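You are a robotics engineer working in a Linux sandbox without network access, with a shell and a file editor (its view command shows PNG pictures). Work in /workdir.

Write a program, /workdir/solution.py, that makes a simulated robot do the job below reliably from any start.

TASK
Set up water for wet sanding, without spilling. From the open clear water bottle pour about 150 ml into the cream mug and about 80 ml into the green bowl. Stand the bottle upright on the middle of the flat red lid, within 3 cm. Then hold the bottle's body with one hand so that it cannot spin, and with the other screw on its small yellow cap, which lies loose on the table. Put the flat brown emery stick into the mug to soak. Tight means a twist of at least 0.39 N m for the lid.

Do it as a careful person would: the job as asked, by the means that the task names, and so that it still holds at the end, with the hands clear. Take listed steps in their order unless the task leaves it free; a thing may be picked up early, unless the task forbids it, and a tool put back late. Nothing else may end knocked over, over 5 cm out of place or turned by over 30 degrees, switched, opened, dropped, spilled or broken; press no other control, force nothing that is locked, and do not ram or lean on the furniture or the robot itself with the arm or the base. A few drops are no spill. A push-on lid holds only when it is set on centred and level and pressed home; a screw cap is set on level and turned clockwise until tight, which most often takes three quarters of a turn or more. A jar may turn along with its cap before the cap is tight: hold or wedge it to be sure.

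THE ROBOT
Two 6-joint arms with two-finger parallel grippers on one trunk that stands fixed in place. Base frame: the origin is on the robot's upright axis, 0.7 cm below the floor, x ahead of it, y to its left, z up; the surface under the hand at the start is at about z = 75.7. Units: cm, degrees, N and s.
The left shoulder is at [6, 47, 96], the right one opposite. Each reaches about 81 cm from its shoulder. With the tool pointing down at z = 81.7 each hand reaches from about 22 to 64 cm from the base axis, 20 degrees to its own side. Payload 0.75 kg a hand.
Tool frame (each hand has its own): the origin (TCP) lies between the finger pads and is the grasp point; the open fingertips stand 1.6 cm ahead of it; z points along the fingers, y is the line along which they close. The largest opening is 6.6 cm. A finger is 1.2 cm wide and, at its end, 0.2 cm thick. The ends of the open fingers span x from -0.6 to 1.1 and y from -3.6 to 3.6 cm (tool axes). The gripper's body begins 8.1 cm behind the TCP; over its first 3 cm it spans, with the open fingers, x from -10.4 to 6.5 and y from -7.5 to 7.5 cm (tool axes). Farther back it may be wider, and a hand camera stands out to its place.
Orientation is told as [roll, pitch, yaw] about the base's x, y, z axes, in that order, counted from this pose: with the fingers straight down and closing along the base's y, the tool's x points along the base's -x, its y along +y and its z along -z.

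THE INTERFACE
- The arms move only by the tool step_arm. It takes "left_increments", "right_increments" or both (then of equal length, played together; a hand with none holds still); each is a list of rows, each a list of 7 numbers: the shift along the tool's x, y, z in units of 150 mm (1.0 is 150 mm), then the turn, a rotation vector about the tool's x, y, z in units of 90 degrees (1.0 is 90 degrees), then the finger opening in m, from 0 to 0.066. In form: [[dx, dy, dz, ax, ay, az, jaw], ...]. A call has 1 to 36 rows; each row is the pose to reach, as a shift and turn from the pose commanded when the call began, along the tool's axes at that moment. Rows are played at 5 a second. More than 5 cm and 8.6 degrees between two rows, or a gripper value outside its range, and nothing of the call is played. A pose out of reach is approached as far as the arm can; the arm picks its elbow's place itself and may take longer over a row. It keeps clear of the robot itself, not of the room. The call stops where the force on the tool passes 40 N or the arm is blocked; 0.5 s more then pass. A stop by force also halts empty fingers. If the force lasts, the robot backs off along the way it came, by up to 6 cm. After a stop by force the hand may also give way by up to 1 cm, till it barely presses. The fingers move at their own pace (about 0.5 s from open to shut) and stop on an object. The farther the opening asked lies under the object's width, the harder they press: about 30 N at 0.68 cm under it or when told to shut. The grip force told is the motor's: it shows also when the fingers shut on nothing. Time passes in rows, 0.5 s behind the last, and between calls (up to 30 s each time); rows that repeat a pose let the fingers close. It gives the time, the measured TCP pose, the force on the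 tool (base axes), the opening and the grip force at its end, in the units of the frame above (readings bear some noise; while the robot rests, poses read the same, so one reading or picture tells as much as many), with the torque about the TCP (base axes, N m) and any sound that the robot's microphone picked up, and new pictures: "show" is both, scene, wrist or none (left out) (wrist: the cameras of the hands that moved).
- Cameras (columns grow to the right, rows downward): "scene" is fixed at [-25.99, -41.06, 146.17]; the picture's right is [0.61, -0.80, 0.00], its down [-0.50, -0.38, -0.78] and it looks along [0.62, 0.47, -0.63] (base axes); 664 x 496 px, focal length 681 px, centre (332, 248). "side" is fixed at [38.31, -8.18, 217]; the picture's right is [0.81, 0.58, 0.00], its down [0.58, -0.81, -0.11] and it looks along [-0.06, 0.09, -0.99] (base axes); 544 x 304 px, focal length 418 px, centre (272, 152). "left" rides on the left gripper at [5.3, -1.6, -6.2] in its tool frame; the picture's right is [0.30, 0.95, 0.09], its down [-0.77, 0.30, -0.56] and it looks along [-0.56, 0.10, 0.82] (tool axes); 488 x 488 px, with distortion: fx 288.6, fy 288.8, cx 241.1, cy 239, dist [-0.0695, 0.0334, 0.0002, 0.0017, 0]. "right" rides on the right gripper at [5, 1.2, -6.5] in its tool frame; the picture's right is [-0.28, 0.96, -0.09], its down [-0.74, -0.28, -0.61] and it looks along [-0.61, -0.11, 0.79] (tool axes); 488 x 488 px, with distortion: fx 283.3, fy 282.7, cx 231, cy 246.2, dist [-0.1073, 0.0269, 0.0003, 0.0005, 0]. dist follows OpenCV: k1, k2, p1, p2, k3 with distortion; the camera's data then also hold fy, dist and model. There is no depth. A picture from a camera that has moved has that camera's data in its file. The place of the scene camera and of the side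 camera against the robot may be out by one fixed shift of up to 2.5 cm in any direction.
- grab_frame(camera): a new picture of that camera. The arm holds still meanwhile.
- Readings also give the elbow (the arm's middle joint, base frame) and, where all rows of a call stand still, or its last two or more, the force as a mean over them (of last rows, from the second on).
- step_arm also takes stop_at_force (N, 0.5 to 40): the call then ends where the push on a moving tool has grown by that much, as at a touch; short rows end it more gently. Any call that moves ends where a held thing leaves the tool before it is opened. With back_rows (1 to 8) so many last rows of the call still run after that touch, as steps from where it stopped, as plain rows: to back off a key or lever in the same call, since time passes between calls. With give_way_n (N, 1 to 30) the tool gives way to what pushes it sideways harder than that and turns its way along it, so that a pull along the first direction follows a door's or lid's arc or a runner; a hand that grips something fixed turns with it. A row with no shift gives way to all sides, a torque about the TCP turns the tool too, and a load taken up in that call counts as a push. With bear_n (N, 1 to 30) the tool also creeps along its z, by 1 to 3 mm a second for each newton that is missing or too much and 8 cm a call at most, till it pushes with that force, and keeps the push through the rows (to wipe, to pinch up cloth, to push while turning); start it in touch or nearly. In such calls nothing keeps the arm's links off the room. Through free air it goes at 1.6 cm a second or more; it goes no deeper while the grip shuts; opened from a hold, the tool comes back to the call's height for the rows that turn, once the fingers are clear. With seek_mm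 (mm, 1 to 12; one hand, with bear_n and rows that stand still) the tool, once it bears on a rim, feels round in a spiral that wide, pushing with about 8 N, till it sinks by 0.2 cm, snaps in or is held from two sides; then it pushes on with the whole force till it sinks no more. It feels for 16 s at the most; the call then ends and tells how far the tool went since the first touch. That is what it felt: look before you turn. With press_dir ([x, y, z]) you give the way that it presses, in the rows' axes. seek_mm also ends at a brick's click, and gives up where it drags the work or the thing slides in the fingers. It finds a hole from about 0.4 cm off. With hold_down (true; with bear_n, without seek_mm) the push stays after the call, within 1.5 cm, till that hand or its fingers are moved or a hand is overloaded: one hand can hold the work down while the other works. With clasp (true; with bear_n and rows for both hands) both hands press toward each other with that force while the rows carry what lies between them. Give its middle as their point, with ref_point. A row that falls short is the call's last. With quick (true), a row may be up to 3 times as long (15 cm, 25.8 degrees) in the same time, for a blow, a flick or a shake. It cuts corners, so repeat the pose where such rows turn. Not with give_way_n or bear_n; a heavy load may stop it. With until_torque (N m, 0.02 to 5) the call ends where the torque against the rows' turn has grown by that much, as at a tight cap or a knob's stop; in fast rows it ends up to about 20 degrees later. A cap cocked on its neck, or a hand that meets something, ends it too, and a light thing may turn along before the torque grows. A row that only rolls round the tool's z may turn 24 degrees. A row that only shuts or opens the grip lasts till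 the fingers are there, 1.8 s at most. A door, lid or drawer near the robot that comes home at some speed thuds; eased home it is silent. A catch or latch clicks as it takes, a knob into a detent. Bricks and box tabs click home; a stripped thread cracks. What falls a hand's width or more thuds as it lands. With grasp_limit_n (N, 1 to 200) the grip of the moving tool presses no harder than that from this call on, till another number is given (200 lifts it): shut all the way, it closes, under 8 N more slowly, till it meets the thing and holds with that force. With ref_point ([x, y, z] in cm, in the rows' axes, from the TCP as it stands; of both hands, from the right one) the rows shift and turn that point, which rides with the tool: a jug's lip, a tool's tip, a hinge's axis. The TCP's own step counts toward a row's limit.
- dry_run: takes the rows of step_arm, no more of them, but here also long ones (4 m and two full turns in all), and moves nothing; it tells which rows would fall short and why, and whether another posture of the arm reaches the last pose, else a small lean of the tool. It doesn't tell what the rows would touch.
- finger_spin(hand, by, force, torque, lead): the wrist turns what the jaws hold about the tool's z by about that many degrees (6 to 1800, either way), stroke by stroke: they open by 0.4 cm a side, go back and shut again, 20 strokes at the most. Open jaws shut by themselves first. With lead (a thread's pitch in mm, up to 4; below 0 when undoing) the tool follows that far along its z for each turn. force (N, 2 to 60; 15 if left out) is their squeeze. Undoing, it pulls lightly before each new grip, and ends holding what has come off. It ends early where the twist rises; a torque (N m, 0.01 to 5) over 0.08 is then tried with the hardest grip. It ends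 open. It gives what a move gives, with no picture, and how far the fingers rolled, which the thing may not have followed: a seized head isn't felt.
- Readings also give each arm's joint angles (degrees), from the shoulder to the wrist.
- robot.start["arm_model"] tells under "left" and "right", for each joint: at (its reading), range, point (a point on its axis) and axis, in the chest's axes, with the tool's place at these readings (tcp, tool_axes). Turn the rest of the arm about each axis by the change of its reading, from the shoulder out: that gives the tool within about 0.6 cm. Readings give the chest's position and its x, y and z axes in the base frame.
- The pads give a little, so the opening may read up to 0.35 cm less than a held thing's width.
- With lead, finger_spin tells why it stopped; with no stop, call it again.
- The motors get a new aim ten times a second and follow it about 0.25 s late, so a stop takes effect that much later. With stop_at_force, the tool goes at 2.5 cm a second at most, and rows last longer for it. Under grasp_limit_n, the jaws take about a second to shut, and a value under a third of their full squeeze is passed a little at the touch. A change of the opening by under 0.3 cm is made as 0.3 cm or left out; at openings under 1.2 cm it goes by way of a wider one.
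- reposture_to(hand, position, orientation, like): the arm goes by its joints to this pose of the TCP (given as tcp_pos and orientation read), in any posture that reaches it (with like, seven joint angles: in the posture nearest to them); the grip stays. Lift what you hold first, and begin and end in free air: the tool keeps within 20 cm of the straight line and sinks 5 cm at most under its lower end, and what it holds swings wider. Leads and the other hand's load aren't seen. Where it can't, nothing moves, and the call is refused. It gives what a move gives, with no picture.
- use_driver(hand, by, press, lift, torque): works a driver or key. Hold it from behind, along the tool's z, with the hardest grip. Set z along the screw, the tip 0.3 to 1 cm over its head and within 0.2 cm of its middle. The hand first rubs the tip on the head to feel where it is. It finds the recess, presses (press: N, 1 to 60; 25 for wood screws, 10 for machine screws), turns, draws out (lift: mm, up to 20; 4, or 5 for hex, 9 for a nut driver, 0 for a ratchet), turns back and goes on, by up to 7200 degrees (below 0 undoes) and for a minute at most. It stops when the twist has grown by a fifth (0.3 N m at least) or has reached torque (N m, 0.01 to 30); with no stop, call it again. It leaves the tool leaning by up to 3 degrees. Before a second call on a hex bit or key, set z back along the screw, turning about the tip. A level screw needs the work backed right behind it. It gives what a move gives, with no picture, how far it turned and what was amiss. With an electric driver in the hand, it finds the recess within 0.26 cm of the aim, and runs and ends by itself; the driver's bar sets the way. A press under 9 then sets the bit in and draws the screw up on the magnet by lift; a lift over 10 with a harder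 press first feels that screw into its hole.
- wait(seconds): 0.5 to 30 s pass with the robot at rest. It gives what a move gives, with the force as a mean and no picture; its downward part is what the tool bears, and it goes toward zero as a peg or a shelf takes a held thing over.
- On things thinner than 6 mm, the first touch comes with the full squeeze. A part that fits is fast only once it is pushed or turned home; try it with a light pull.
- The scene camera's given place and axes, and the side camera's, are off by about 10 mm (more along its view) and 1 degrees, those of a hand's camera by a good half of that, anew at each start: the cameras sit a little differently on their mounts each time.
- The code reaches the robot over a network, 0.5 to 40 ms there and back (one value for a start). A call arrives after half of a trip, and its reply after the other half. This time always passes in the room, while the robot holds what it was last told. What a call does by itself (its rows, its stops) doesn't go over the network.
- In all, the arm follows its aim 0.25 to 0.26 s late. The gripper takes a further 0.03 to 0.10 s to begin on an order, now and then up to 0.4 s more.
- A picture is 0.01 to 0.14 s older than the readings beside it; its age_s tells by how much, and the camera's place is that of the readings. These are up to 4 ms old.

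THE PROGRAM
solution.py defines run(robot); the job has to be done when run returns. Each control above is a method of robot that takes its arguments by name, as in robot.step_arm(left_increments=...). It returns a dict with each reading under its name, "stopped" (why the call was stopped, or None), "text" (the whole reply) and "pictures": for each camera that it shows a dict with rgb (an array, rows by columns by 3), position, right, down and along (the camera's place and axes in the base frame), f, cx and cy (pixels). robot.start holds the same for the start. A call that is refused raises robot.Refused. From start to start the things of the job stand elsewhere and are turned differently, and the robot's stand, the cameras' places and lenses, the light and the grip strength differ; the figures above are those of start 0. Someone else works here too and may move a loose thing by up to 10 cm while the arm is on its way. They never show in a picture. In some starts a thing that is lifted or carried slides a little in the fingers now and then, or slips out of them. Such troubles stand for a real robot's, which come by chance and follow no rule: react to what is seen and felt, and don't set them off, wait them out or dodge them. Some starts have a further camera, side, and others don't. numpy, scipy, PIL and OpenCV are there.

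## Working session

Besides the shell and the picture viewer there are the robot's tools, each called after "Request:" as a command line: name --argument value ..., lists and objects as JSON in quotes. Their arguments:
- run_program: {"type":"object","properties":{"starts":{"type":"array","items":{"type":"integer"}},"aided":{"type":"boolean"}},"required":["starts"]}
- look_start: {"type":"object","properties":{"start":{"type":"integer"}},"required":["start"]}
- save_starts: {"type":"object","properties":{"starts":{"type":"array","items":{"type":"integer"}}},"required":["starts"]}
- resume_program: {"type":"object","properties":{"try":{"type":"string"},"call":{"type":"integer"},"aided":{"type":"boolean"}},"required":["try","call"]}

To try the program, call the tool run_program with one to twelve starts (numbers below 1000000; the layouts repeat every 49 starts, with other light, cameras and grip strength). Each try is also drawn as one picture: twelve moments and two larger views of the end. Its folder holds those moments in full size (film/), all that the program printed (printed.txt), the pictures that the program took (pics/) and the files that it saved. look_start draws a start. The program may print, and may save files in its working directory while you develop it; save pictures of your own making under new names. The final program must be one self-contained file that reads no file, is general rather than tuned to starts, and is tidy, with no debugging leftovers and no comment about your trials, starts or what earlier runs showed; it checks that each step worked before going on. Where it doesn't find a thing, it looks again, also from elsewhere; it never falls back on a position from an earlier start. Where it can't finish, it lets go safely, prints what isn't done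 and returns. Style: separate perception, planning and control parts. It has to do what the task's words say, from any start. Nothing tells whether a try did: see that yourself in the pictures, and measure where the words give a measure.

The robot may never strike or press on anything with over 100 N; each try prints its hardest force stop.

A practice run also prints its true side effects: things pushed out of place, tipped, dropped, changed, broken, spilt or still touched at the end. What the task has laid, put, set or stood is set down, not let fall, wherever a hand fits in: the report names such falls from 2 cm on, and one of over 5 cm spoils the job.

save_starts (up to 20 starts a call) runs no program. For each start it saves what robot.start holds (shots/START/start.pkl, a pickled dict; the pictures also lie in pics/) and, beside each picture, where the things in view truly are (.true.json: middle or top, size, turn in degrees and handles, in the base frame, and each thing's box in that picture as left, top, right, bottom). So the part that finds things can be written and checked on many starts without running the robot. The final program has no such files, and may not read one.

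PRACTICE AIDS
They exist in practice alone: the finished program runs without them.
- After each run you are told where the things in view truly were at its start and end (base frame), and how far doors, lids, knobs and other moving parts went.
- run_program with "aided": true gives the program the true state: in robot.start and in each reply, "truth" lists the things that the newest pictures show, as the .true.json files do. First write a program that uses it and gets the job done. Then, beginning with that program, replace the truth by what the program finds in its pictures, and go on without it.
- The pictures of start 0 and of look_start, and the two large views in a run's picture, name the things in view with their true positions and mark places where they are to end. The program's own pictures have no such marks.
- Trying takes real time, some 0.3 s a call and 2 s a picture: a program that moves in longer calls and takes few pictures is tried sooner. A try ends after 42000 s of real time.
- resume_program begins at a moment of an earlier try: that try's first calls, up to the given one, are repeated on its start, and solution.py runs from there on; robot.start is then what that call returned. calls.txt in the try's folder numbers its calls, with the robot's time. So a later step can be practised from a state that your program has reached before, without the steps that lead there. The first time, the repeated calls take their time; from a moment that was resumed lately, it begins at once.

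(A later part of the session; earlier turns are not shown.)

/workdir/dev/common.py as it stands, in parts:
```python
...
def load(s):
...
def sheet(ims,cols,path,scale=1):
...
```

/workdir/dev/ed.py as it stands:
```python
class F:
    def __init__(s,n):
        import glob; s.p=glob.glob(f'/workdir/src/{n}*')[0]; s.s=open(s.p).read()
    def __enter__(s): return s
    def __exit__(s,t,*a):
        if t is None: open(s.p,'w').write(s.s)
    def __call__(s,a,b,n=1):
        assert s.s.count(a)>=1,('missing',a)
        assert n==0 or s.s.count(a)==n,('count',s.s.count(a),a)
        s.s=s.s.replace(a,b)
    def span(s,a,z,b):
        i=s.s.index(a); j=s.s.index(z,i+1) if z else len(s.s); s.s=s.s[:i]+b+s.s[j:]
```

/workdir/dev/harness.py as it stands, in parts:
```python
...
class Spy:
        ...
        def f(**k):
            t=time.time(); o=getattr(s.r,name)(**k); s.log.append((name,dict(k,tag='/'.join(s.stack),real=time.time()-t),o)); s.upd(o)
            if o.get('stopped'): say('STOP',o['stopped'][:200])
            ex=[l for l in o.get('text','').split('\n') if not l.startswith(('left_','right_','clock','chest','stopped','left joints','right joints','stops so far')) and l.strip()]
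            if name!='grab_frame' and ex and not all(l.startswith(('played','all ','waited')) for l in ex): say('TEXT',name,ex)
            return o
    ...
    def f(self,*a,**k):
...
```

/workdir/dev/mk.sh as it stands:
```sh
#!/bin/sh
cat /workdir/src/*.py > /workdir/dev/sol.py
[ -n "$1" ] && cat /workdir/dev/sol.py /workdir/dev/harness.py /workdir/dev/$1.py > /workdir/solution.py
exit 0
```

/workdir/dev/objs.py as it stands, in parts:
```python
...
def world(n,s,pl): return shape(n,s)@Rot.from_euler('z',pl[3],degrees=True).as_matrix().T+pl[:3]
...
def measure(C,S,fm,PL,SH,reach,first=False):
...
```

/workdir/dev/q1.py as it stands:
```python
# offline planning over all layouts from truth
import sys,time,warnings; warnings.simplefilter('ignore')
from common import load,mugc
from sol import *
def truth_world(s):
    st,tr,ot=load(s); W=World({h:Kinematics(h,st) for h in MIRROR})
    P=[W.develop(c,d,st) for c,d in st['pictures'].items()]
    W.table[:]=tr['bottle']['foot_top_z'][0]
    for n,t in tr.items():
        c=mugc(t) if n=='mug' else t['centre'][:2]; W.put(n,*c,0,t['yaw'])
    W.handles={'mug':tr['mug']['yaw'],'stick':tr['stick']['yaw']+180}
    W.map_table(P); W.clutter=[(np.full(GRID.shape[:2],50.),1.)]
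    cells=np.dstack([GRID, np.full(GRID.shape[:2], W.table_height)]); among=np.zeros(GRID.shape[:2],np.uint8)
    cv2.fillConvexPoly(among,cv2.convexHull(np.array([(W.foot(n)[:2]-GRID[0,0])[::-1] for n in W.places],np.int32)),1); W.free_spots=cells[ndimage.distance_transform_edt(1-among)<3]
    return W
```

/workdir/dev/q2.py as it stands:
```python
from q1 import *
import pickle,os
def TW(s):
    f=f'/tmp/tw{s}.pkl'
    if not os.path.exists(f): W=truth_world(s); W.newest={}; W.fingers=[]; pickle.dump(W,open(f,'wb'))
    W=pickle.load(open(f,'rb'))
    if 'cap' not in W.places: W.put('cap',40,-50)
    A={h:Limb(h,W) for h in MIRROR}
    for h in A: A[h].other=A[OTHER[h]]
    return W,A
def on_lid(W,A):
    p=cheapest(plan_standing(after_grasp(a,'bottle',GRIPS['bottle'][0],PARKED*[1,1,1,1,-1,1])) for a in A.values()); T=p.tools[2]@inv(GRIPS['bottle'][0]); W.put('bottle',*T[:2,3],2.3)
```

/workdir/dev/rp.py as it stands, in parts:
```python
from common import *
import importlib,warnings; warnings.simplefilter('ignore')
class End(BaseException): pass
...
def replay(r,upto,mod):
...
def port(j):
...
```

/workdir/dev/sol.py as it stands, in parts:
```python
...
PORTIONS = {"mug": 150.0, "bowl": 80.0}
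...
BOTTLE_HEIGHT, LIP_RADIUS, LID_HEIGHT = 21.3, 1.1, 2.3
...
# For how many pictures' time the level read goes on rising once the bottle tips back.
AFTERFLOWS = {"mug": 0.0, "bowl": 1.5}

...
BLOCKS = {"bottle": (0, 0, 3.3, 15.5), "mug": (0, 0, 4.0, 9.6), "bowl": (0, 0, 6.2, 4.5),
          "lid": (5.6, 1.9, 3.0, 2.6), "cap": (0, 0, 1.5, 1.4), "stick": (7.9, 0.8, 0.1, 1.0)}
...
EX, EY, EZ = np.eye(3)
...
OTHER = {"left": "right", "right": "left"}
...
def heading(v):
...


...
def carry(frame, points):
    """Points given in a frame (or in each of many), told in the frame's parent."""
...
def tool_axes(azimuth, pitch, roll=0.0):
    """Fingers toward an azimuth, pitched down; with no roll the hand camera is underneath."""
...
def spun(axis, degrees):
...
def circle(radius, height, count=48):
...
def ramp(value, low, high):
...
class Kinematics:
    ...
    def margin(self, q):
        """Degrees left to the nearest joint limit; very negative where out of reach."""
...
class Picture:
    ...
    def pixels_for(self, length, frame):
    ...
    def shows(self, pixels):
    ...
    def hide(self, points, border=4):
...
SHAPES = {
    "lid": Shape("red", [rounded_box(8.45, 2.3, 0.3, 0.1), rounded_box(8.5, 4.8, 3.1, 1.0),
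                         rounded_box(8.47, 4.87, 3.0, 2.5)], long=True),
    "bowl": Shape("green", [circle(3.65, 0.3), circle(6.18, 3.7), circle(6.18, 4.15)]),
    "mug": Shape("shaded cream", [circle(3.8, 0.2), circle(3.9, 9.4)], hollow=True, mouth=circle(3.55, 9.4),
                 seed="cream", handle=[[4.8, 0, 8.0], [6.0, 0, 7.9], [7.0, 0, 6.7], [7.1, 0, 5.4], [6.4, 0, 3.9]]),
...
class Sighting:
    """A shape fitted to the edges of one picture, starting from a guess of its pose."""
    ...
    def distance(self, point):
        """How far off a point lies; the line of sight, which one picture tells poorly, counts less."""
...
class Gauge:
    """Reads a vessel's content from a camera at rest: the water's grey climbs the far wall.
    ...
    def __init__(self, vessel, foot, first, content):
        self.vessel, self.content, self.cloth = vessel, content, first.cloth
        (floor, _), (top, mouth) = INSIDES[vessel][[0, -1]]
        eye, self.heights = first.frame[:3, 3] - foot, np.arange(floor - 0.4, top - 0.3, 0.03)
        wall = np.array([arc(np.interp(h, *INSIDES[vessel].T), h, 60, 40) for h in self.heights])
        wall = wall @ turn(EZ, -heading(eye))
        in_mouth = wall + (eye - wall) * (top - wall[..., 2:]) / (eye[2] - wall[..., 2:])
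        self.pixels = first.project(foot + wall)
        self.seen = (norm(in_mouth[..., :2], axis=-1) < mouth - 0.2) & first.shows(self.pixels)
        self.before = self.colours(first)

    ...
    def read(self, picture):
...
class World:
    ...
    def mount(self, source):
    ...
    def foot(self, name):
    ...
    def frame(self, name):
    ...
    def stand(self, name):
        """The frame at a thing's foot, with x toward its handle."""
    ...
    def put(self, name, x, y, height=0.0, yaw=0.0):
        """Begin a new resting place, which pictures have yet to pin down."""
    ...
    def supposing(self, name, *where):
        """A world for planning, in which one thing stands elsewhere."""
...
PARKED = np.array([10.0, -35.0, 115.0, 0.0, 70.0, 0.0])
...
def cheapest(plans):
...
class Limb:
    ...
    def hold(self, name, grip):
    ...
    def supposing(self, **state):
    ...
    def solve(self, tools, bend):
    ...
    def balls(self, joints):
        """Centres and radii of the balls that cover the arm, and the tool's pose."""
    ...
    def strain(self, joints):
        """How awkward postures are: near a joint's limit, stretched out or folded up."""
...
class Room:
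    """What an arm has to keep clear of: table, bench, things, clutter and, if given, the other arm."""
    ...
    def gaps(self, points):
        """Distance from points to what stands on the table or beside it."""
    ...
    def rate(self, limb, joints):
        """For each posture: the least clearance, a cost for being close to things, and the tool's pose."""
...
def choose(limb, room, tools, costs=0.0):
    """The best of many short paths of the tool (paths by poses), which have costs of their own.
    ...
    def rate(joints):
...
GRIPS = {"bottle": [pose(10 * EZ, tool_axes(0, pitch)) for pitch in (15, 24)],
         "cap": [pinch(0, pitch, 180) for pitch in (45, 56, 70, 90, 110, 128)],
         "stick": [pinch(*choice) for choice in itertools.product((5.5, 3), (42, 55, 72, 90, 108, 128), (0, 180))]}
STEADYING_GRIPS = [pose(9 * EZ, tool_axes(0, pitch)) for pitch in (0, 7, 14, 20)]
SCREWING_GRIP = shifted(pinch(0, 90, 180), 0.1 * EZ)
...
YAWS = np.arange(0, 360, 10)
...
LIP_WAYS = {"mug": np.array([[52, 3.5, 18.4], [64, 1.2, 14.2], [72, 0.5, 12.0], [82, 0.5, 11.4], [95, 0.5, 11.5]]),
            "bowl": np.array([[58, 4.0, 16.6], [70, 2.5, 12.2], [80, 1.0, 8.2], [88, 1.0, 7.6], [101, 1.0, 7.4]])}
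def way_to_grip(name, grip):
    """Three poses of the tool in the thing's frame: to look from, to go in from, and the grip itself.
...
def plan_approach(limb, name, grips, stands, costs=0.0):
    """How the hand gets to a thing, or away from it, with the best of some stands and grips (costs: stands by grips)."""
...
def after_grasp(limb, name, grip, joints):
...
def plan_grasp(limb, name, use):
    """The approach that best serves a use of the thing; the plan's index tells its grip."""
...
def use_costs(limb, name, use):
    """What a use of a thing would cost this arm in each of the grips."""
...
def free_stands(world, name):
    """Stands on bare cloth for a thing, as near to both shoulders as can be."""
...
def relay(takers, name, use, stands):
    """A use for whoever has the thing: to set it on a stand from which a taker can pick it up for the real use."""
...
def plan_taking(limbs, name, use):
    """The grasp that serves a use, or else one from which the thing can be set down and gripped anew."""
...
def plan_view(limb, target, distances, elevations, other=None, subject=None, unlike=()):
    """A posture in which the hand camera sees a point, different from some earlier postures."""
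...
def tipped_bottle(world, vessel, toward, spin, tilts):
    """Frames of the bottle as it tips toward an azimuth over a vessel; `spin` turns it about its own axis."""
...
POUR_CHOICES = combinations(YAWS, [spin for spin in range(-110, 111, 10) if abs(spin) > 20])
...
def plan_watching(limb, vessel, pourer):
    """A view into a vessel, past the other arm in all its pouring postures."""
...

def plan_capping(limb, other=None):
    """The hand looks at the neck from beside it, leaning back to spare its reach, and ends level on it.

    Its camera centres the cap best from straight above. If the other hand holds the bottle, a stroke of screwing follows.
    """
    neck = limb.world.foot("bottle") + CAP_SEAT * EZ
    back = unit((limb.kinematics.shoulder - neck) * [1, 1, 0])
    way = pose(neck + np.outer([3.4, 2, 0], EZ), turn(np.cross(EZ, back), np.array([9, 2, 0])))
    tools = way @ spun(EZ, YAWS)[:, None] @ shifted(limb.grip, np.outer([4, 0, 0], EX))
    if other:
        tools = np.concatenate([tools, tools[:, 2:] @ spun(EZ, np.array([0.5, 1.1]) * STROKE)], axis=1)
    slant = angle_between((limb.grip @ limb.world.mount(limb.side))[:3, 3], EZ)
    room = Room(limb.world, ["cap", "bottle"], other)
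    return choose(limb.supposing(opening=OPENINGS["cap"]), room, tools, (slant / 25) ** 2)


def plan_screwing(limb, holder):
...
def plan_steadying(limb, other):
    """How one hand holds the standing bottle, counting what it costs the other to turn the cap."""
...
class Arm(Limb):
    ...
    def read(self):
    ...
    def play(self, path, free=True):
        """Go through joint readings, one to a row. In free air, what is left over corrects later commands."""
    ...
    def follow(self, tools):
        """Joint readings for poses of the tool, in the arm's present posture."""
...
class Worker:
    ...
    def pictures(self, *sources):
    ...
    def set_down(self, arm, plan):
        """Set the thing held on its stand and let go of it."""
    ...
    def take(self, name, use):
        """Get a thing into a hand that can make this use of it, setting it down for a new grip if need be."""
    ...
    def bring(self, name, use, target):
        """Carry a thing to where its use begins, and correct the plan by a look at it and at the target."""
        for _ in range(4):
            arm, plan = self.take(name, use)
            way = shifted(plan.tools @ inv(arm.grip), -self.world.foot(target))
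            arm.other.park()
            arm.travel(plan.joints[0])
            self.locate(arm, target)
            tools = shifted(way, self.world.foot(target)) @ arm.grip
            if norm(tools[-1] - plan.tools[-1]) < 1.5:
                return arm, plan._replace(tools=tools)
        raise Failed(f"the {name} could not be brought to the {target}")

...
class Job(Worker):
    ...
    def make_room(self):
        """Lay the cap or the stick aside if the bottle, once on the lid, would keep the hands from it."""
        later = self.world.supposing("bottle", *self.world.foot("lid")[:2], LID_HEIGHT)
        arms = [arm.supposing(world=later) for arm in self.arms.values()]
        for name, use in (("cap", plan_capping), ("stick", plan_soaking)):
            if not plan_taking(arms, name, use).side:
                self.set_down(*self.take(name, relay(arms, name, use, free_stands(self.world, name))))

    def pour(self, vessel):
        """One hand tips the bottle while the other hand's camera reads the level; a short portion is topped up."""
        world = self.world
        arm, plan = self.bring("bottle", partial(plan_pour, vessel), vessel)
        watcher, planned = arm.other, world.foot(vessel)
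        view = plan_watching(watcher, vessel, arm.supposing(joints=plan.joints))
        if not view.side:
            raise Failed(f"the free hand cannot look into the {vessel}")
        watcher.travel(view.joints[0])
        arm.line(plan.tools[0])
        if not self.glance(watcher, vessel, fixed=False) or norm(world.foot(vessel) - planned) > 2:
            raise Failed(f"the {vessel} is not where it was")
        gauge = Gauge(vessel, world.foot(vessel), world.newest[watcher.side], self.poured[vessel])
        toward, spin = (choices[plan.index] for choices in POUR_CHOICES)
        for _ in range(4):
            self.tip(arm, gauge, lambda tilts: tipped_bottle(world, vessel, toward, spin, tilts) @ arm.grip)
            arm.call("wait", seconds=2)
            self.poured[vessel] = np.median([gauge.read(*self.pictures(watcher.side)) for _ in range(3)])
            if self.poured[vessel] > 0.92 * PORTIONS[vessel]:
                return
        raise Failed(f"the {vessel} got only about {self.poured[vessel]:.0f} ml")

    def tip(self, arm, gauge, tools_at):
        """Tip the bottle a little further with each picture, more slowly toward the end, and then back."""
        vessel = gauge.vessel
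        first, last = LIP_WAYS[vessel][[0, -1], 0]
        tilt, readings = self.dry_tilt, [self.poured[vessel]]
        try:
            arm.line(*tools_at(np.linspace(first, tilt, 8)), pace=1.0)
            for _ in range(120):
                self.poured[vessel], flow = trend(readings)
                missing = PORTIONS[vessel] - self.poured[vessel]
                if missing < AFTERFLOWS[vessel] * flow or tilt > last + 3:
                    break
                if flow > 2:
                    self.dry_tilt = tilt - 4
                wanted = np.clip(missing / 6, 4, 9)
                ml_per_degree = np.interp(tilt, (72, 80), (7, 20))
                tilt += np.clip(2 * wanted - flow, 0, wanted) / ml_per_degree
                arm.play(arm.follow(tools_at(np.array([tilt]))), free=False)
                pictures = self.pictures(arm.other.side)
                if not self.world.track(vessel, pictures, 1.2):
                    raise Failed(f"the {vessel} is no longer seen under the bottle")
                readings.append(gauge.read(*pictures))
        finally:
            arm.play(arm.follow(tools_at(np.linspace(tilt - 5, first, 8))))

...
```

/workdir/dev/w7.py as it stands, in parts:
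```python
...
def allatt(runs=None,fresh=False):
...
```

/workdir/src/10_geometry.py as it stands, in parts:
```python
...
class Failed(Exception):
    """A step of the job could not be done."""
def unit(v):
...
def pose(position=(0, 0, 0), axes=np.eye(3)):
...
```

```bash
cd /workdir/dev; python3 - <<'EOF'
from ed import F
with F('05') as f:
    f('(0, 0, 3.3, 15.5)','(0, 0, 3.3, 14.5)')
    f('BOTTLE_NECK = [(2.7, 18.0), (1.8, 22.0)]\n','')
    f.s=f.s.rstrip('\n')+'''
# Radius and height of the bottle's shoulder and of its neck.
BOTTLE_TOP = [(2.7, 17.5), (1.9, 22.0)]

'''
with F('50') as f: f('BOTTLE_NECK','BOTTLE_TOP')
with F('60') as f:
    f('''def plan_view(limb, target, distances, elevations, other=None, subject=None, unlike=()):
    """A posture in which the hand camera sees a point, different from some earlier postures."""''','''def plan_view(limb, target, distances, elevations, other=None, subject=None, unlike=(), facing=None):
    """A posture in which the hand camera sees a point: unlike some earlier postures, or facing against an azimuth."""''')
    f('''    for joints in unlike:''','''    if facing is not None:
        costs = costs + np.interp(np.abs((azimuth - facing) % 360 - 180), (40, 90, 120), (0, 4, 40))
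    for joints in unlike:''')
    f.span('def plan_pour(','def plan_standing','''def plan_watching(limb, vessel, toward, pourer=None):
    """A view into a vessel from before or beside the bottle, past the other arm in all its pouring postures."""
    mouth = limb.world.foot(vessel) + BLOCKS[vessel][3] * EZ
    return plan_view(limb, mouth, (22, 26, 31, 37, 44, 52, 62), (56, 62, 50, 44, 39), pourer, vessel, facing=toward)


def pouring(limbs, vessel):
    """The use of the bottle for pouring, in a direction that lets the other hand watch."""
    toward, spin = POUR_CHOICES
    costs = {}
    for watcher in limbs:
        watcher = watcher.supposing(world=watcher.world.supposing("bottle", 0, 0)).hold(None, None)
        views = [min(plan_watching(watcher, vessel, azimuth).cost, 80) for azimuth in YAWS[::2]]
        costs[OTHER[watcher.side]] = np.interp(toward, YAWS[::2], views, period=360) / 2 + 2 * ramp(abs(spin), 80, 30)

    def plan_pour(limb):
        bottles = tipped_bottle(limb.world, vessel, toward[:, None], spin[:, None], LIP_WAYS[vessel][:, 0])
        return choose(limb, Room(limb.world, ["bottle"]), bottles @ limb.grip, costs[limb.side])

    return plan_pour


''')
with F('90') as f:
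    f('partial(plan_pour, vessel), vessel)','pouring(self.arms.values(), vessel), vessel)')
    f('''        toward, spin = (choices[plan.index] for choices in POUR_CHOICES)
''','')
    f('''        view = plan_watching(watcher, vessel, arm''','''        toward, spin = (choices[plan.index] for choices in POUR_CHOICES)
        view = plan_watching(watcher, vessel, toward, arm''')
EOF
sh mk.sh f0; cat > q3.py <<EOF
from q2 import *
from multiprocessing import Pool
def one(s):
    W,A=TW(s); o=[]; t=time.process_time(); h=None
    for v in('mug','bowl'):
        use=pouring(A.values(),v)
        if h is None:
            p=plan_taking(list(A.values()),'bottle',use)
            if not p.side: return f'{s} X'
            h=after_grasp(A[p.side],'bottle',GRIPS['bottle'][p.index],p.joints[0])
        d=use(h); c=use_costs(A[OTHER[h.side]],'bottle',use)
        if d.cost>c.min()+7: h=after_grasp(A[OTHER[h.side]],'bottle',GRIPS['bottle'][c.argmin()],PARKED*[1,1,1,1,-1,1]); d=use(h)
        if not d.side: o.append('X'); continue
        tw=POUR_CHOICES[0][d.index]; w=plan_watching(A[OTHER[h.side]],v,tw,h.supposing(joints=d.joints))
        if not w.side: o.append('noview'); continue
        e=(w.tools[0]@W.mount(w.side))[:3,3]-W.foot(v)-BLOCKS[v][3]*EZ
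        o.append(f"{h.side[0].upper()}{d.cost:.0f}/{w.cost:.0f} d{norm(e):.0f} e{np.degrees(np.arcsin(e[2]/norm(e))):.0f} a{abs((heading(e)-tw)%360-180):.0f}")
    return f'{s} '+', '.join(o)
with Pool(2) as P: print(' | '.join(P.map(one,range(49))))
EOF
time OPENBLAS_NUM_THREADS=1 python3 q3.py
```

```text
0 L3/6 d22 e56 a140, R2/1 d22 e56 a160 | 1 L3/6 d22 e56 a150, R2/1 d22 e56 a160 | 2 L3/7 d22 e56 a140, R3/3 d26 e44 a150 | 3 R3/6 d22 e56 a160, R3/1 d22 e56 a150 | 4 L3/8 d22 e44 a150, L5/0 d22 e56 a160 | 5 L3/8 d26 e50 a140, R3/2 d26 e50 a150 | 6 L3/6 d22 e56 a170, L6/0 d22 e56 a170 | 7 L3/6 d22 e56 a180, L3/0 d22 e56 a160 | 8 L3/6 d22 e56 a140, R3/1 d22 e56 a170 | 9 L3/7 d22 e50 a140, L3/0 d22 e56 a170 | 10 L7/15 d62 e39 a140, L3/2 d26 e50 a150 | 11 L3/6 d22 e56 a140, L3/0 d22 e56 a170 | 12 R8/17 d62 e39 a170, X | 13 L3/7 d22 e50 a170, R2/0 d22 e56 a170 | 14 L3/6 d22 e56 a140, L2/0 d22 e56 a150 | 15 R3/6 d22 e56 a160, R2/0 d22 e56 a160 | 16 L3/7 d22 e50 a160, L3/0 d22 e56 a170 | 17 L4/9 d31 e39 a160, L4/0 d22 e56 a170 | 18 L3/7 d22 e56 a140, L3/0 d22 e56 a160 | 19 L5/18 d44 e39 a140, L3/2 d26 e44 a180 | 20 L3/6 d22 e56 a150, L3/0 d22 e56 a170 | 21 L4/9 d31 e44 a140, L4/0 d22 e56 a160 | 22 L3/7 d22 e50 a140, L2/0 d22 e56 a160 | 23 R2/6 d22 e56 a160, R3/1 d22 e56 a160 | 24 L5/21 d37 e44 a120, L5/0 d22 e56 a170 | 25 L4/8 d26 e50 a140, L2/0 d22 e56 a160 | 26 L4/7 d22 e50 a140, L3/0 d22 e56 a170 | 27 R3/6 d22 e56 a150, R3/0 d22 e56 a170 | 28 L3/6 d22 e56 a140, R3/1 d22 e56 a170 | 29 R3/6 d22 e56 a170, R2/0 d22 e56 a170 | 30 R3/6 d22 e56 a170, R2/0 d22 e56 a170 | 31 L3/6 d22 e56 a140, L5/0 d22 e56 a170 | 32 L4/8 d26 e56 a140, L2/0 d22 e56 a160 | 33 L3/6 d22 e56 a180, L4/0 d22 e56 a170 | 34 R3/6 d22 e56 a170, R2/0 d22 e56 a140 | 35 L3/6 d22 e56 a160, L5/0 d22 e56 a170 | 36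 R3/6 d22 e56 a170, R2/0 d22 e56 a140 | 37 R2/6 d22 e56 a150, R2/0 d22 e56 a180 | 38 L6/14 d62 e39 a160, L3/2 d22 e50 a180 | 39 L3/7 d22 e56 a150, L4/0 d22 e56 a160 | 40 L3/6 d22 e56 a160, R3/1 d22 e50 a170 | 41 L4/9 d26 e44 a160, L2/0 d22 e56 a160 | 42 L3/6 d22 e56 a140, L6/0 d22 e56 a170 | 43 L3/6 d22 e56 a140, R3/1 d22 e50 a170 | 44 L3/6 d22 e56 a170, R2/1 d22 e56 a180 | 45 R3/6 d22 e56 a140, R2/1 d22 e56 a180 | 46 L3/7 d26 e56 a160, R2/1 d22 e56 a160 | 47 L3/8 d26 e50 a150, L2/0 d22 e56 a170 | 48 L2/6 d22 e56 a160, L6/0 d22 e56 a150
real	1m55.429s
user	3m8.812s
sys	0m11.345s
```

```bash
cd /workdir/dev; python3 - <<'EOF'
from ed import F
with F('60') as f:
    f('''        costs = costs + np.interp(np.abs((azimuth - facing) % 360 - 180), (40, 90, 120), (0, 4, 40))
''','''        aside = np.abs((azimuth - facing) % 360 - 180)
        costs = costs + np.interp(aside, (40, 90, 120), (0, 4, 40)) + 6 * ramp(elevation, 52, 39)
''')
with F('25') as f:
    f('''def volume_below''','''BOTTLE_OUTLINE = np.vstack([circle(2.9, 0), circle(2.9, 13), circle(1.6, 20), circle(1.3, BOTTLE_HEIGHT)])


def volume_below''')
    f('''    def read(self, picture):
''','''    def read(self, picture):
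        seen = self.seen & picture.shows(self.pixels)
''')
    f('rises, ~self.seen)','rises, ~seen)'); f('ramp(self.seen.sum','ramp(seen.sum')
EOF
sh mk.sh f0; python3 - <<EOF
from w7 import *
for a in allatt():
    v=a['v']; fits=[]
    for p in a['P']: p.hide(S.carry(p.B,S.BOTTLE_OUTLINE),2)
    G=S.Gauge(v,a['foot'],a['P'][0],0); R=[G.read(p) for p in a['P']]
    for p in a['P']:
        g=a['W'].frame(v); s=S.Sighting(p,S.SHAPES[v],g,p.pixels_for(1.2,g)); fits.append([s.fit,s.cover,s.distance(g[:3,3])])
    fits=np.array(fits); print(a['r'],v,view(a),'min',fits.min(0)[:2],'maxd',fits[:,2].max().round(1),' '.join('%.0f'%r for r in R[-14:]))
EOF
```

```text
18_58 bowl d22 el56 az-180 min [0.79 0.71] maxd 0.0 0 0 14 26 34 42 48 56 70 79 82 88 92 97
18_58 mug d22 el51 az110 min [0.69 0.62] maxd 0.0 45 57 65 65 80 90 91 111 115 121 134 135 148 141
18_64 mug d22 el56 az-140 min [0.55 0.49] maxd 0.2 140 139 139 139 140 146 146 147 139 141 140 145 148 141
18_64 bowl d22 el57 az-160 min [0.91 0.81] maxd 0.0 24 38 43 49 61 67 76 76 79 82 84 88 93 98
18_95 bowl d22 el56 az-150 min [0.93 0.81] maxd 0.0 0 0 0 27 22 27 38 45 53 56 70 77 85 92
18_95 mug d26 el56 az119 min [0.59 0.52] maxd 0.1 48 50 67 67 81 92 99 104 119 116 134 127 144 142
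18_51 bowl d31 el50 az-160 min [0.93 0.85] maxd 0.0 0 0 22 28 30 31 49 53 67 76 80 82 92 97
18_51 mug d26 el56 az-139 min [0.72 0.65] maxd 0.1 52 58 80 77 84 99 109 116 125 137 132 137 149 144
19_100 mug d26 el50 az-70 min [0.72 0.62] maxd 0.0 92 99 106 117 129 131 139 146 145 146 156 153 152 150
19_100 bowl d37 el50 az20 min [0.81 0.5 ] maxd 0.1 65 64 68 65 64 76 67 67 64 67 68 70 70 65
19_100 bowl d37 el50 az20 min [0.78 0.52] maxd 0.1 10 9 8 9 95 93 95 98 98 98 108 103 101 103
19_103 mug d37 el50 az30 min [0.69 0.37] maxd 0.1 0 0 0 0 0 0 0 0 0 0 0 0 0 0
19_103 mug d37 el50 az30 min [0.54 0.29] maxd 0.1 0 0 0 0 0 0 0 0 0 0 0 0 0 0
19_103 mug d37 el50 az30 min [0.4  0.22] maxd 0.2 0 0 0 0 0 0 0 0 0 0 0 0 0 0
19_103 mug d37 el50 az30 min [0.43 0.23] maxd 0.2 0 0 0 0 0 0 0 0 0 0 0 0 0 0
19_103 mug d37 el50 az30 min [0.44 0.25] maxd 0.1 0 0 0 0 0 0 0 0 0 0 0 0 0 0
19_104 mug d37 el56 az40 min [0.53 0.33] maxd 0.1 0 0
19_104 mug d37 el56 az40 min [0.49 0.32] maxd 0.1 0 0 0 0 0 0 0 0 0 0 20 21 20 7
19_104 mug d31 el56 az30 min [0.64 0.39] maxd 0.1 0 4
19_104 mug d37 el56 az41 min [0.47 0.36] maxd 0.1 0 11 17 46 42 42
19_104 mug d37 el56 az40 min [0.4  0.25] maxd 0.2 0 0 0 31 15 14 0 6 6 0 31 8
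19_106 mug d22 el57 az110 min [0.68 0.59] maxd 0.0 85 93 101 123 127 124 132 131 140 149 162 154 156 155
19_106 bowl d22 el57 az-170 min [0.88 0.79] maxd 0.0 0 0 0 30 23 34 35 46 53 61 68 74 76 76
19_109 mug d22 el56 az110 min [0.74 0.64] maxd 0.0 75 85 94 106 101 119 115 124 141 150 150 150 150 150
19_109 bowl d22 el56 az-169 min [0.86 0.77] maxd 0.0 0 22 10 22 27 39 42 55 58 68 74 76 76 73
19_117 mug d62 el44 az-120 min [0.59 0.52] maxd 0.2 0 117 116 126 126 126 126 134 147 147 147 156 154 153
19_117 bowl d22 el56 az-160 min [0.93 0.81] maxd 0.0 34 41 49 49 58 61 58 64 65 76 77 79 79 80
19_119 mug d31 el44 az-20 min [0.69 0.33] maxd 0.1 0 0 0 0 0 0 0 0 0
19_119 mug d31 el44 az-20 min [0.74 0.34] maxd 0.1 0 0
19_119 mug d31 el44 az-20 min [0.67 0.3 ] maxd 0.1 0 0 0 0 0 0 0
19_119 mug d31 el44 az-21 min [0.72 0.33] maxd 0.1 0 0
19_119 mug d31 el44 az-20 min [0.71 0.33] maxd 0.1 0 0
19_136 mug d52 el38 az-150 min [0.67 0.61] maxd 0.1 0 0 0 0 0 0 0 138 139 144 153 153 152 152
19_136 bowl d22 el51 az-180 min [0.85 0.77] maxd 0.0 22 23 28 31 46 46 49 58 68 62 73 77 76 76
```

```bash
cd /workdir/dev; python3 - <<'EOF'
from ed import F
with F('05') as f: f('{"mug": 0.0, "bowl": 1.5}','{"mug": 0.3, "bowl": 1.2}')
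with F('25') as f:
    f('''    def read(self, picture):
''','''    def shows_vessel(self, picture):
        sighting = Sighting(picture, SHAPES[self.vessel], self.frame, picture.pixels_for(1.2, self.frame))
        return sighting.cover > 0.25 and sighting.distance(self.frame[:3, 3]) < 1.0

    def read(self, picture):
''')
    f('''        (floor, _), (top''','''        self.frame = pose(foot + SHAPES[vessel].lift * EZ)
        (floor, _), (top''')
with F('60') as f:
    f.span('def plan_standing','def plan_capping','''def bottle_stand(world):
    """The bottle goes on the lid's middle, a little toward the nearer arm if that is far off."""
    lid = world.stand("lid")
    near = min((carry(inv(lid), arm.shoulder) * [1, 1, 0] for arm in world.kinematics.values()), key=norm)
    return lid @ pose(unit(near) * [2.2, 0.5, 0] * ramp(norm(near), 49, 54) + LID_HEIGHT * EZ)


def plan_standing(limb):
    return plan_approach(limb, "bottle", [limb.grip], [bottle_stand(limb.world)])


''')
    f('''def plan_view(''','''def easy_to_take(limbs, name, use):
    """Whether a thing could be taken for its use even if it lay a little differently."""
    world = limbs[0].world
    nearby = [world.supposing(name, *world.places[name].where + [*offset, 0]) for offset in circle(0.8, 0, 4)]
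    return all(plan_taking([limb.supposing(world=other) for limb in limbs], name, use).side for other in nearby)


def plan_view(''')
with F('90') as f:
    f.span('''        """Lay the cap or''','''    def pour(''','''        """Lay the cap or the stick aside if the bottle, once on the lid, might keep the hands from it."""
        arms = list(self.arms.values())
        for name, use in (("cap", plan_capping), ("stick", plan_soaking)):
            later = self.world.supposing("bottle", *bottle_stand(self.world)[:2, 3], LID_HEIGHT)
            takers = [arm.supposing(world=later) for arm in arms]
            if not easy_to_take(takers, name, use):
                aside = relay(takers, name, use, free_stands(self.world, name))
                if any(plan_grasp(arm, name, aside).side for arm in arms):
                    self.set_down(*self.take(name, aside))

''')
    f('''        gauge = Gauge(vessel, world.foot(vessel), world.newest[watcher.side], self.poured[vessel])
''','''        first = world.newest[watcher.side]
        first.hide(carry(arm.held, BOTTLE_OUTLINE), 2)
        gauge = Gauge(vessel, world.foot(vessel), first, self.poured[vessel])
''')
    f('np.median([gauge.read(*self.pictures(watcher.side)) for _ in range(3)])','np.median([self.measure(arm, gauge) for _ in range(3)])')
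    f('''    def tip(self''','''    def measure(self, arm, gauge):
        """The vessel's content, by a new picture from the hand that does not hold the bottle."""
        picture = self.pictures(arm.other.side)[0]
        picture.hide(carry(arm.held, BOTTLE_OUTLINE), 2)
        if not gauge.shows_vessel(picture):
            raise Failed(f"the {gauge.vessel} is no longer seen under the bottle")
        return gauge.read(picture)

    def tip(self''')
    f.span('''                pictures = self.pictures(arm.other.side)
                if not self.world.track''','''        finally:
            arm.play(arm.follow(tools_at(np.linspace(tilt - 5''','''                readings.append(self.measure(arm, gauge))
''')
    f('''        for _ in range(4):
            self.tip(''','''        for enough in (0.92, 0.9, 0.88, 0.85):
            self.tip(''')
    f('> 0.92 * PORTIONS','> enough * PORTIONS')
EOF
sh mk.sh f0; python3 - <<EOF
from q2 import *
for s in (3,11,14,15,23,29,30,33,34,37,45,9,17,21):
    W,A=TW(s); on_lid(W,A); t=time.time(); print(s,[easy_to_take(list(A.values()),n,u) for n,u in(('cap',plan_capping),('stick',plan_soaking))],round(time.time()-t,1),end=' | ')
for s in(10,12,19,38):
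    W,A=TW(s); print('\n',s,{n:W.foot(n)[:2].round().tolist() for n in W.places}); on_lid(W,A)
    for h,a in A.items():
        P=[plan_approach(a,'bottle',[g],[W.stand('bottle')]) for g in STEADYING_GRIPS]
        print(h,'dist',norm((W.foot('bottle')-a.kinematics.shoulder)[:2]).round(),[(round(float(p.cost),1),round(float(plan_screwing(a.other,a.supposing(joints=p.joints[2])).cost),1)) for p in P if p.side],'cap',plan_screwing(a,None).cost)
EOF
sed -n '110,170p' ../src/10_geometry.py
```

```text
3 [True, True] 0.6 | 11 [True, True] 0.5 | 14 [True, True] 0.4 | 15 [False, True] 0.7 | 23 [False, True] 0.9 | 29 [True, True] 2.0 | 30 [True, True] 0.6 | 33 [True, True] 0.4 | 34 [True, True] 0.7 | 37 [True, True] 0.8 | 45 [True, True] 1.1 | 9 [True, False] 1.0 | 17 [True, True] 3.1 | 21 [True, True] 3.3 | 
 10 {'bottle': [54.0, 38.0], 'mug': [54.0, 50.0], 'bowl': [64.0, 11.0], 'lid': [44.0, 21.0], 'stick': [44.0, 2.0], 'cap': [44.0, 33.0]}
left dist 46.0 [(1.1, inf), (0.6, inf), (0.5, inf), (0.4, inf)] cap 1.8768545541179351
right dist 78.0 [] cap inf

 12 {'bottle': [64.0, -58.0], 'mug': [66.0, -49.0], 'bowl': [58.0, -75.0], 'lid': [48.0, -57.0], 'stick': [44.0, -77.0], 'cap': [40.0, -50.0]}
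left dist 113.0 [] cap inf
right dist 44.0 [(0.9, inf), (0.6, inf), (0.5, inf), (0.4, inf)] cap 1.8069597176576524

 19 {'bottle': [60.0, 28.0], 'mug': [50.0, 40.0], 'bowl': [63.0, 10.0], 'lid': [46.0, 16.0], 'stick': [39.0, -1.0], 'cap': [47.0, 28.0]}
left dist 50.0 [(1.0, inf), (0.6, inf), (0.5, inf), (0.4, inf)] cap 2.9774804328565474
right dist 75.0 [(3.9, 3.2), (2.8, 3.3), (3.3, 3.8), (4.2, 5.4)] cap inf

 38 {'bottle': [50.0, 28.0], 'mug': [54.0, 45.0], 'bowl': [58.0, 13.0], 'lid': [37.0, 23.0], 'stick': [46.0, 2.0], 'cap': [40.0, 34.0]}
left dist 39.0 [(1.4, inf), (0.8, inf), (0.6, inf), (0.5, inf)] cap 1.769249248102727
right dist 77.0 [(8.3, 2.6), (11.1, 4.2)] cap inf

def footprint_gap(points, stand, half_length, half_width, radius):
    """Level distance from points to a rounded rectangle."""
    over = np.abs((points[..., :2] - stand[:2, 3]) @ stand[:2, :2]) - [half_length, half_width]
    return np.hypot(np.maximum(over[..., 0], 0), np.maximum(over[..., 1], 0)) - radius


def ramp(value, low, high):
    return np.clip((value - low) / (high - low), 0, 1)


class Kinematics:
    """One arm: waist, shoulder, elbow and a roll-pitch-roll wrist."""

    def __init__(self, side, start):
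        model = start["arm_model"][side]
        points = np.array(model["point"])
        self.mirror = MIRROR[side]
        self.shoulder = points[1] + np.round(start["chest position"], 1)
        upper = points[3] - points[1]
        self.upper, self.fore = norm(upper), norm(points[5] - points[3])
        self.hand = norm(model["tcp"] - points[5])
        outward = turn(EZ, self.mirror * model["at"][0]) @ EX
        self.crook = np.degrees(np.arctan2(upper @ outward, upper[2])) - model["at"][1]
        self.low, self.high = np.delete(model["range"], 2, axis=0).T

    def links(self, q):
        """Elbow, wrist and tool pose for joint angles q."""
        q, m = np.moveaxis(np.asarray(q, float), -1, 0), self.mirror
        waist = turn(EZ, m * q[0])
        elbow = self.shoulder + (waist @ turn(EY, q[1] + self.crook))[..., 2] * self.upper
        forearm = waist @ turn(EY, q[1] + q[2])
        wrist = elbow + forearm[..., 2] * self.fore
        axes = forearm @ turn(EZ, m * q[3]) @ turn(EY, q[4]) @ turn(EZ, m * q[5])
        return elbow, wrist, pose(wrist + axes[..., 2] * self.hand, axes)

    def forward(self, q):
        return self.links(q)[2]

    def inverse(self, tool, bend):
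        """Joint angles with the wrist bent to the side `bend` (+1 or -1); NaN where out of reach."""
        axes = tool[..., :3, :3]
        x, y, z = np.moveaxis(tool[..., :3, 3] - axes[..., 2] * self.hand - self.shoulder, -1, 0)
        far = np.sqrt(x * x + y * y + z * z)
        waist, lean = np.degrees(np.arctan2(y, x)), np.degrees(np.arccos(z / far))
        with np.errstate(invalid="ignore"):
            upper = lean - np.degrees(np.arccos((self.upper**2 + far**2 - self.fore**2) / (2 * self.upper * far)))
            fore = lean + np.degrees(np.arccos((self.fore**2 + far**2 - self.upper**2) / (2 * self.fore * far)))
        w = np.swapaxes(turn(EZ, waist) @ turn(EY, fore), -1, -2) @ axes
        first = np.degrees(np.arctan2(bend * w[..., 1, 2], bend * w[..., 0, 2]))
        pitch = bend * np.degrees(np.arccos(np.clip(w[..., 2, 2], -1, 1)))
        last = np.degrees(np.arctan2(bend * w[..., 2, 1], -bend * w[..., 2, 0]))
        m, shoulder = self.mirror, upper - self.crook
        return np.stack([m * waist, shoulder, fore - shoulder, m * first, pitch, m * last], axis=-1)

    def margin(self, q):
        """Degrees left to the nearest joint limit; very negative where out of reach."""
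        return np.nan_to_num(np.minimum(q - self.low, self.high - q), nan=-99.0).min(axis=-1)
```

```bash
cd /workdir/dev; python3 - <<EOF
from rp import *
import sol as S
W,A=port(replay('19_109',205,'sol019')); W.put('bottle',30.98,-2.09,2.3); print(W.errors[:2,:6],A['left'].kinematics.low,A['left'].kinematics.high)
print(S.easy_to_take(list(A.values()),'cap',S.plan_capping),S.plan_taking(list(A.values()),'cap',S.plan_capping)[:3])
R=S.Room(W,['cap'])
for h,a in A.items():
    a=a.supposing(opening=4.6)
    for gi,g in enumerate(S.GRIPS['cap']):
        T=W.stand('cap')@S.spun(S.EZ,S.YAWS)[:,None]@S.way_to_grip('cap',g); best=[]
        for b in(1,-1):
            q=a.solve(T,b); ok=np.isfinite(a.strain(q)).all(1)
            for i in np.where(ok)[0]:
                c,r,_=a.balls(q[i]); G=R.gaps(c)-r; best.append((G.min().round(2),int(S.YAWS[i]),b,[int(x) for x in np.unravel_index(G.argmin(),G.shape)]))
        print(h,gi,max(best) if best else None)
EOF
```

```text
[[-0.45 -0.33  0.38 -0.52  1.51  1.51]
 [-0.57 -0.06  0.07  3.48 -1.79  2.11]] [-175. -104.    2. -175. -105. -175.] [175.  70. 178. 175. 126. 175.]
True (inf, None, None)
left 0 (np.float64(-0.49), 20, 1, [2, 6])
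left 1 (np.float64(-0.7), 10, 1, [2, 5])
left 2 (np.float64(-0.16), 300, 1, [2, 6])
left 3 (np.float64(-0.02), 110, 1, [2, 14])
left 4 (np.float64(-0.28), 60, 1, [0, 9])
left 5 (np.float64(-0.7), 190, 1, [2, 1])
right 0 (np.float64(-2.7), 240, 1, [0, 3])
right 1 (np.float64(-2.43), 230, 1, [0, 8])
right 2 (np.float64(-0.56), 230, 1, [0, 8])
right 3 None
right 4 (np.float64(-0.28), 60, 1, [0, 9])
right 5 (np.float64(-1.02), 40, 1, [1, 9])
```

```bash
cd /workdir/dev; python3 - <<'EOF'
from ed import F
with F('60') as f: f.span('def easy_to_take','def plan_view(','')
with F('30') as f:
    f('''        self.free_spots = self.clutter = None
''','''        self.free_spots, self.clutter, self.margin = None, None, 0.0
''')
    f('''    def supposing(self, name, *where):
        """A world for planning, in which one thing stands elsewhere."""
        world = copy.copy(self)
        world.places, world.marks = dict(self.places), []
''','''    def supposing(self, name, *where, margin=0.0):
        """A world for planning, in which one thing stands elsewhere and all are larger by a margin."""
        world = copy.copy(self)
        world.places, world.marks, world.margin = dict(self.places), [], margin
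''')
with F('50') as f:
    f('''radius - 1.5)
        return gaps
''','''radius - 1.5)
        return gaps - self.world.margin
''')
with F('90') as f:
    f('LID_HEIGHT)\n            takers','LID_HEIGHT, margin=0.5)\n            takers')
    f('if not easy_to_take(takers, name, use):','if not plan_taking(takers, name, use).side:')
EOF
sh mk.sh f0; rm /tmp/tw*.pkl; python3 - <<EOF
from q2 import *
for s in range(49):
    W,A=TW(s); later=W.supposing('bottle',*bottle_stand(W)[:2,3],2.3,margin=.5); T=[a.supposing(world=later) for a in A.values()]
    for n,u in(('cap',plan_capping),('stick',plan_soaking)):
        if not plan_taking(T,n,u).side:
            aside=relay(T,n,u,free_stands(W,n)); print(s,n,[round(float(plan_grasp(a,n,aside).cost)) if plan_grasp(a,n,aside).side else 'X' for a in A.values()],end=' | ')
W,A=TW(10); on_lid(W,A); a=A['right']; R=Room(W,['bottle']); print(W.foot('bottle'),a.kinematics.shoulder,a.kinematics.upper,a.kinematics.fore,a.kinematics.hand)
for g in STEADYING_GRIPS:
    T=W.stand('bottle')@spun(EZ,YAWS)[:,None]@way_to_grip('bottle',g)
    for b in(1,-1):
        q=a.solve(T,b)
        for i in np.where(np.isfinite(a.strain(q)).all(1))[0]: print(YAWS[i],b,q[i,:,2:].round().astype(int).tolist(),R.rate(a,q[i])[0].min().round(1))
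EOF
```

```text
9 stick ['X', 22] | 11 cap [26, 20] | 15 cap [40, 21] | 23 cap [31, 22] | 45 cap [20, 18] | 46 stick ['X', 30] | [44.2 20.9 78.3] [  6. -47.  96.] 30.587088779418025 29.994502829685306 19.981063535257576
```

```bash
cd /workdir/dev; python3 - <<EOF
from q2 import *
np.set_printoptions(suppress=True,precision=1)
W,A=TW(10); on_lid(W,A); a=A['right']; print(a.kinematics.crook)
for g in STEADYING_GRIPS:
    T=W.stand('bottle')@spun(EZ,60)@way_to_grip('bottle',g); print(a.solve(T,-1)[1:].round().tolist())
EOF
```

```text
11.23765424303635
[[61.0, 63.0, 45.0, 3.0, -18.0, -3.0], [61.0, 73.0, 41.0, 2.0, -23.0, -2.0]]
[[61.0, 61.0, 44.0, 6.0, -8.0, -6.0], [61.0, 70.0, 42.0, 3.0, -15.0, -3.0]]
[[61.0, 60.0, 40.0, 167.0, -4.0, -166.0], [61.0, 68.0, 40.0, 11.0, -5.0, -10.0]]
[[61.0, 62.0, 33.0, 177.0, -15.0, -177.0], [61.0, 68.0, 36.0, 172.0, -6.0, -172.0]]
```

```bash
cd /workdir/dev; python3 - <<EOF
from common import *
ims=[]
for s in (12,):
    st,tr,ot=load(s); print({n:(t['centre'],t['yaw']) for n,t in tr.items()},list(st['pictures']),[st['pictures'][c]['position'] for c in st['pictures']]); ims+=[st['pictures'][c]['rgb'] for c in st['pictures'] if c!='left']
sheet(ims,3,'/tmp/a.png',.8)
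EOF
```

```text
{'bottle': ([64.4, -58.0, 86.6], -139.0), 'mug': ([64.5, -48.1, 80.7], 136.0), 'bowl': ([57.7, -74.8, 78.2], -146.0), 'lid': ([48.4, -57.4, 77.8], 46.0), 'stick': ([44.1, -77.1, 76.4], 51.0)} ['scene', 'right', 'left', 'side'] [array([ 85.73, 110.64, 222.21]), array([ 23.44, -41.14, 126.42]), array([ 34.76,  46.2 , 110.08]), array([ 63.45, -61.65, 202.06])]
```

View /tmp/a.png

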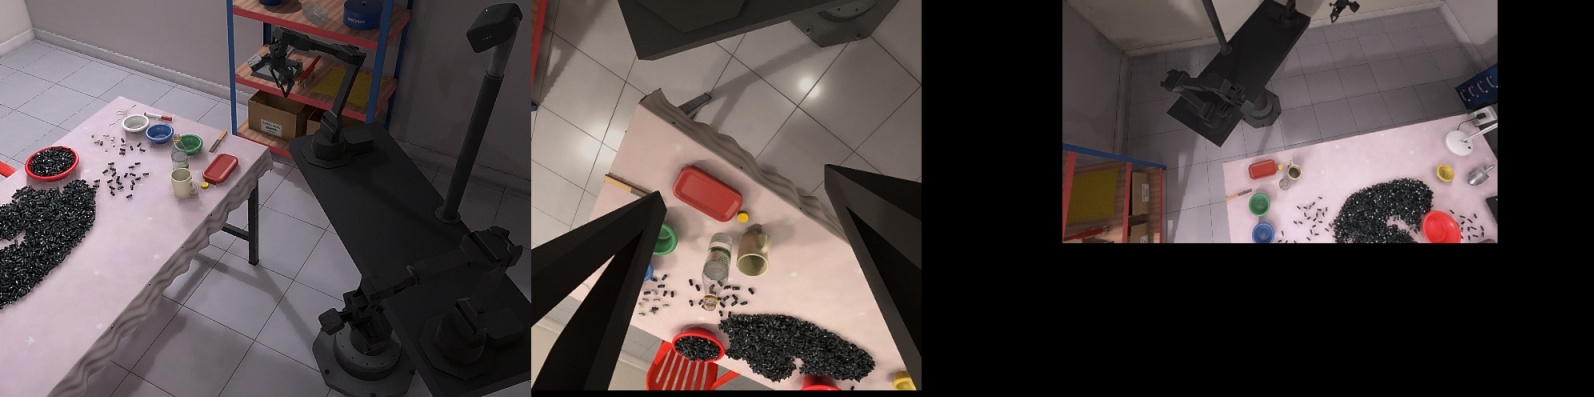

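```bash
cd /workdir/dev; python3 - <<'EOF'
from ed import F
with F('60') as f:
    f('[pose(9 * EZ, tool_axes(0, pitch)) for pitch in (0, 7, 14, 20)]','[pose(height * EZ, tool_axes(0, pitch)) for height in (9, 10.7) for pitch in (0, 7, 14, 20)]')
    f.span('''    """The bottle goes on the lid's middle''','def plan_standing','''    """The bottle goes on the lid's middle, a little toward an arm that would barely reach its cap or its body."""
    lid = world.stand("lid")
    near, far = sorted((carry(inv(lid), arm.shoulder) * [1, 1, 0] for arm in world.kinematics.values()), key=norm)
    toward = unit(near) * ramp(norm(near), 49, 54) + unit(far) * ramp(norm(far), 73, 78)
    return lid @ pose(toward * [2.1, 0.5, 0] + LID_HEIGHT * EZ)


''')
EOF
sh mk.sh f0; python3 - <<EOF
from q2 import *
for s in range(49):
    W,A=TW(s); on_lid(W,A); p=cheapest(plan_steadying(a,a.other) for a in A.values())
    print(s,f"{p.side[0]}{p.cost:.0f} h{p.tools[2][2,3]-W.foot('bottle')[2]:.0f} e{p.joints[:,2].min():.0f}" if p.side else 'X',end=' | ')
EOF
sed -n '/screw_cap()/,/RAISED/p' /tmp/m/6/printed.txt | grep -E "glance|find|reach" | cut -c1-330 | head -9
```

```text
0 l3 h11 e76 | 1 l3 h11 e85 | 2 l3 h11 e78 | 3 l3 h11 e110 | 4 l4 h11 e86 | 5 l3 h11 e89 | 6 l2 h11 e85 | 7 l4 h11 e108 | 8 l4 h11 e83 | 9 l4 h11 e84 | 10 r6 h11 e53 | 11 l5 h11 e87 | 12 X | 13 l4 h11 e85 | 14 r4 h11 e85 | 15 l4 h11 e78 | 16 r5 h11 e81 | 17 r5 h11 e86 | 18 l4 h11 e78 | 19 r5 h11 e62 | 20 l3 h11 e81 | 21 l5 h11 e85 | 22 l8 h11 e80 | 23 l3 h11 e112 | 24 l3 h11 e90 | 25 l3 h11 e80 | 26 l3 h11 e84 | 27 l4 h11 e97 | 28 l3 h11 e77 | 29 l3 h11 e113 | 30 l3 h11 e104 | 31 l3 h11 e78 | 32 l3 h11 e76 | 33 l3 h11 e106 | 34 l3 h11 e103 | 35 l3 h11 e78 | 36 l4 h11 e111 | 37 l3 h11 e74 | 38 r5 h11 e56 | 39 l4 h11 e85 | 40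 l3 h11 e71 | 41 l3 h11 e81 | 42 l3 h11 e79 | 43 l3 h11 e86 | 44 l3 h11 e99 | 45 l3 h11 e88 | 46 l3 h11 e79 | 47 l3 h11 e84 | 48 l3 h11 e100 | [238 t=274]   reach(left, bottle, Plan(2.7 left #24 [ 50.  54.  76. -82. -70.  49.]), 6.60)
[244 t=283]    glance(left, bottle) -> True lid [-0.2  0.1  0.6] ri10sc9si10; bowl [-0.3  0.1  0.6] sc10si10; mug [-0.2 -0.1  0.5] sc8si7; bottle [-0.2  0.1  0.4] le9sc10si8; stick [-0.2  0.2  0.5] sc9si10; slack [-0.05 -0.02  0.    0.02 -0.04  0.02] 
[246 t=286]    glance(left, bottle) -> True lid [-0.2  0.1  0.6] ri10sc9si10; bowl [-0.3  0.1  0.6] sc10si10; mug [-0.2 -0.   0.5] sc8si7; bottle [-0.1  0.2  0.3] le10; stick [-0.2  0.2  0.5] sc9si10; slack [-0.03 -0.   -0.   -0.   -0.01  0.  ] 
[248 t=292]   reach(left, bottle, Plan(2.7 left #24 [ 50.  54.  76. -82. -70.  49.]), 6.60) -> True  
[249 t=293]   reach(right, bottle, Plan(1.9 right #9 [59. 17. 78.  0. 85. 35.]), 4.60)
[254 t=300]    glance(right, bottle) -> False lid [-0.2  0.1  0.6] sc9si10; bowl [-0.3  0.2  0.6] sc10si10; mug [-0.2 -0.   0.5] ri8sc8si7; bottle [-0.2  0.1  0.4] sc10si8; stick [-0.2  0.2  0.5] sc9si10; slack [-0.01  0.01  0.01 -0.08  0.   -0.05] 
[255 t=301]    find(bottle)
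[259 t=305]    find(bottle) -> None lid [-0.2  0.1  0.6] ; bowl [-0.3  0.2  0.5] ; mug [-0.2 -0.   0.5] ; bottle [-0.2  0.1  0.4] ri10sc10si8; stick [-0.2  0.2  0.5]  
[259 t=305]   reach(right, bottle, Plan(1.9 right #9 [59. 17. 78.  0. 85. 35.]), 4.60) -> False  
```

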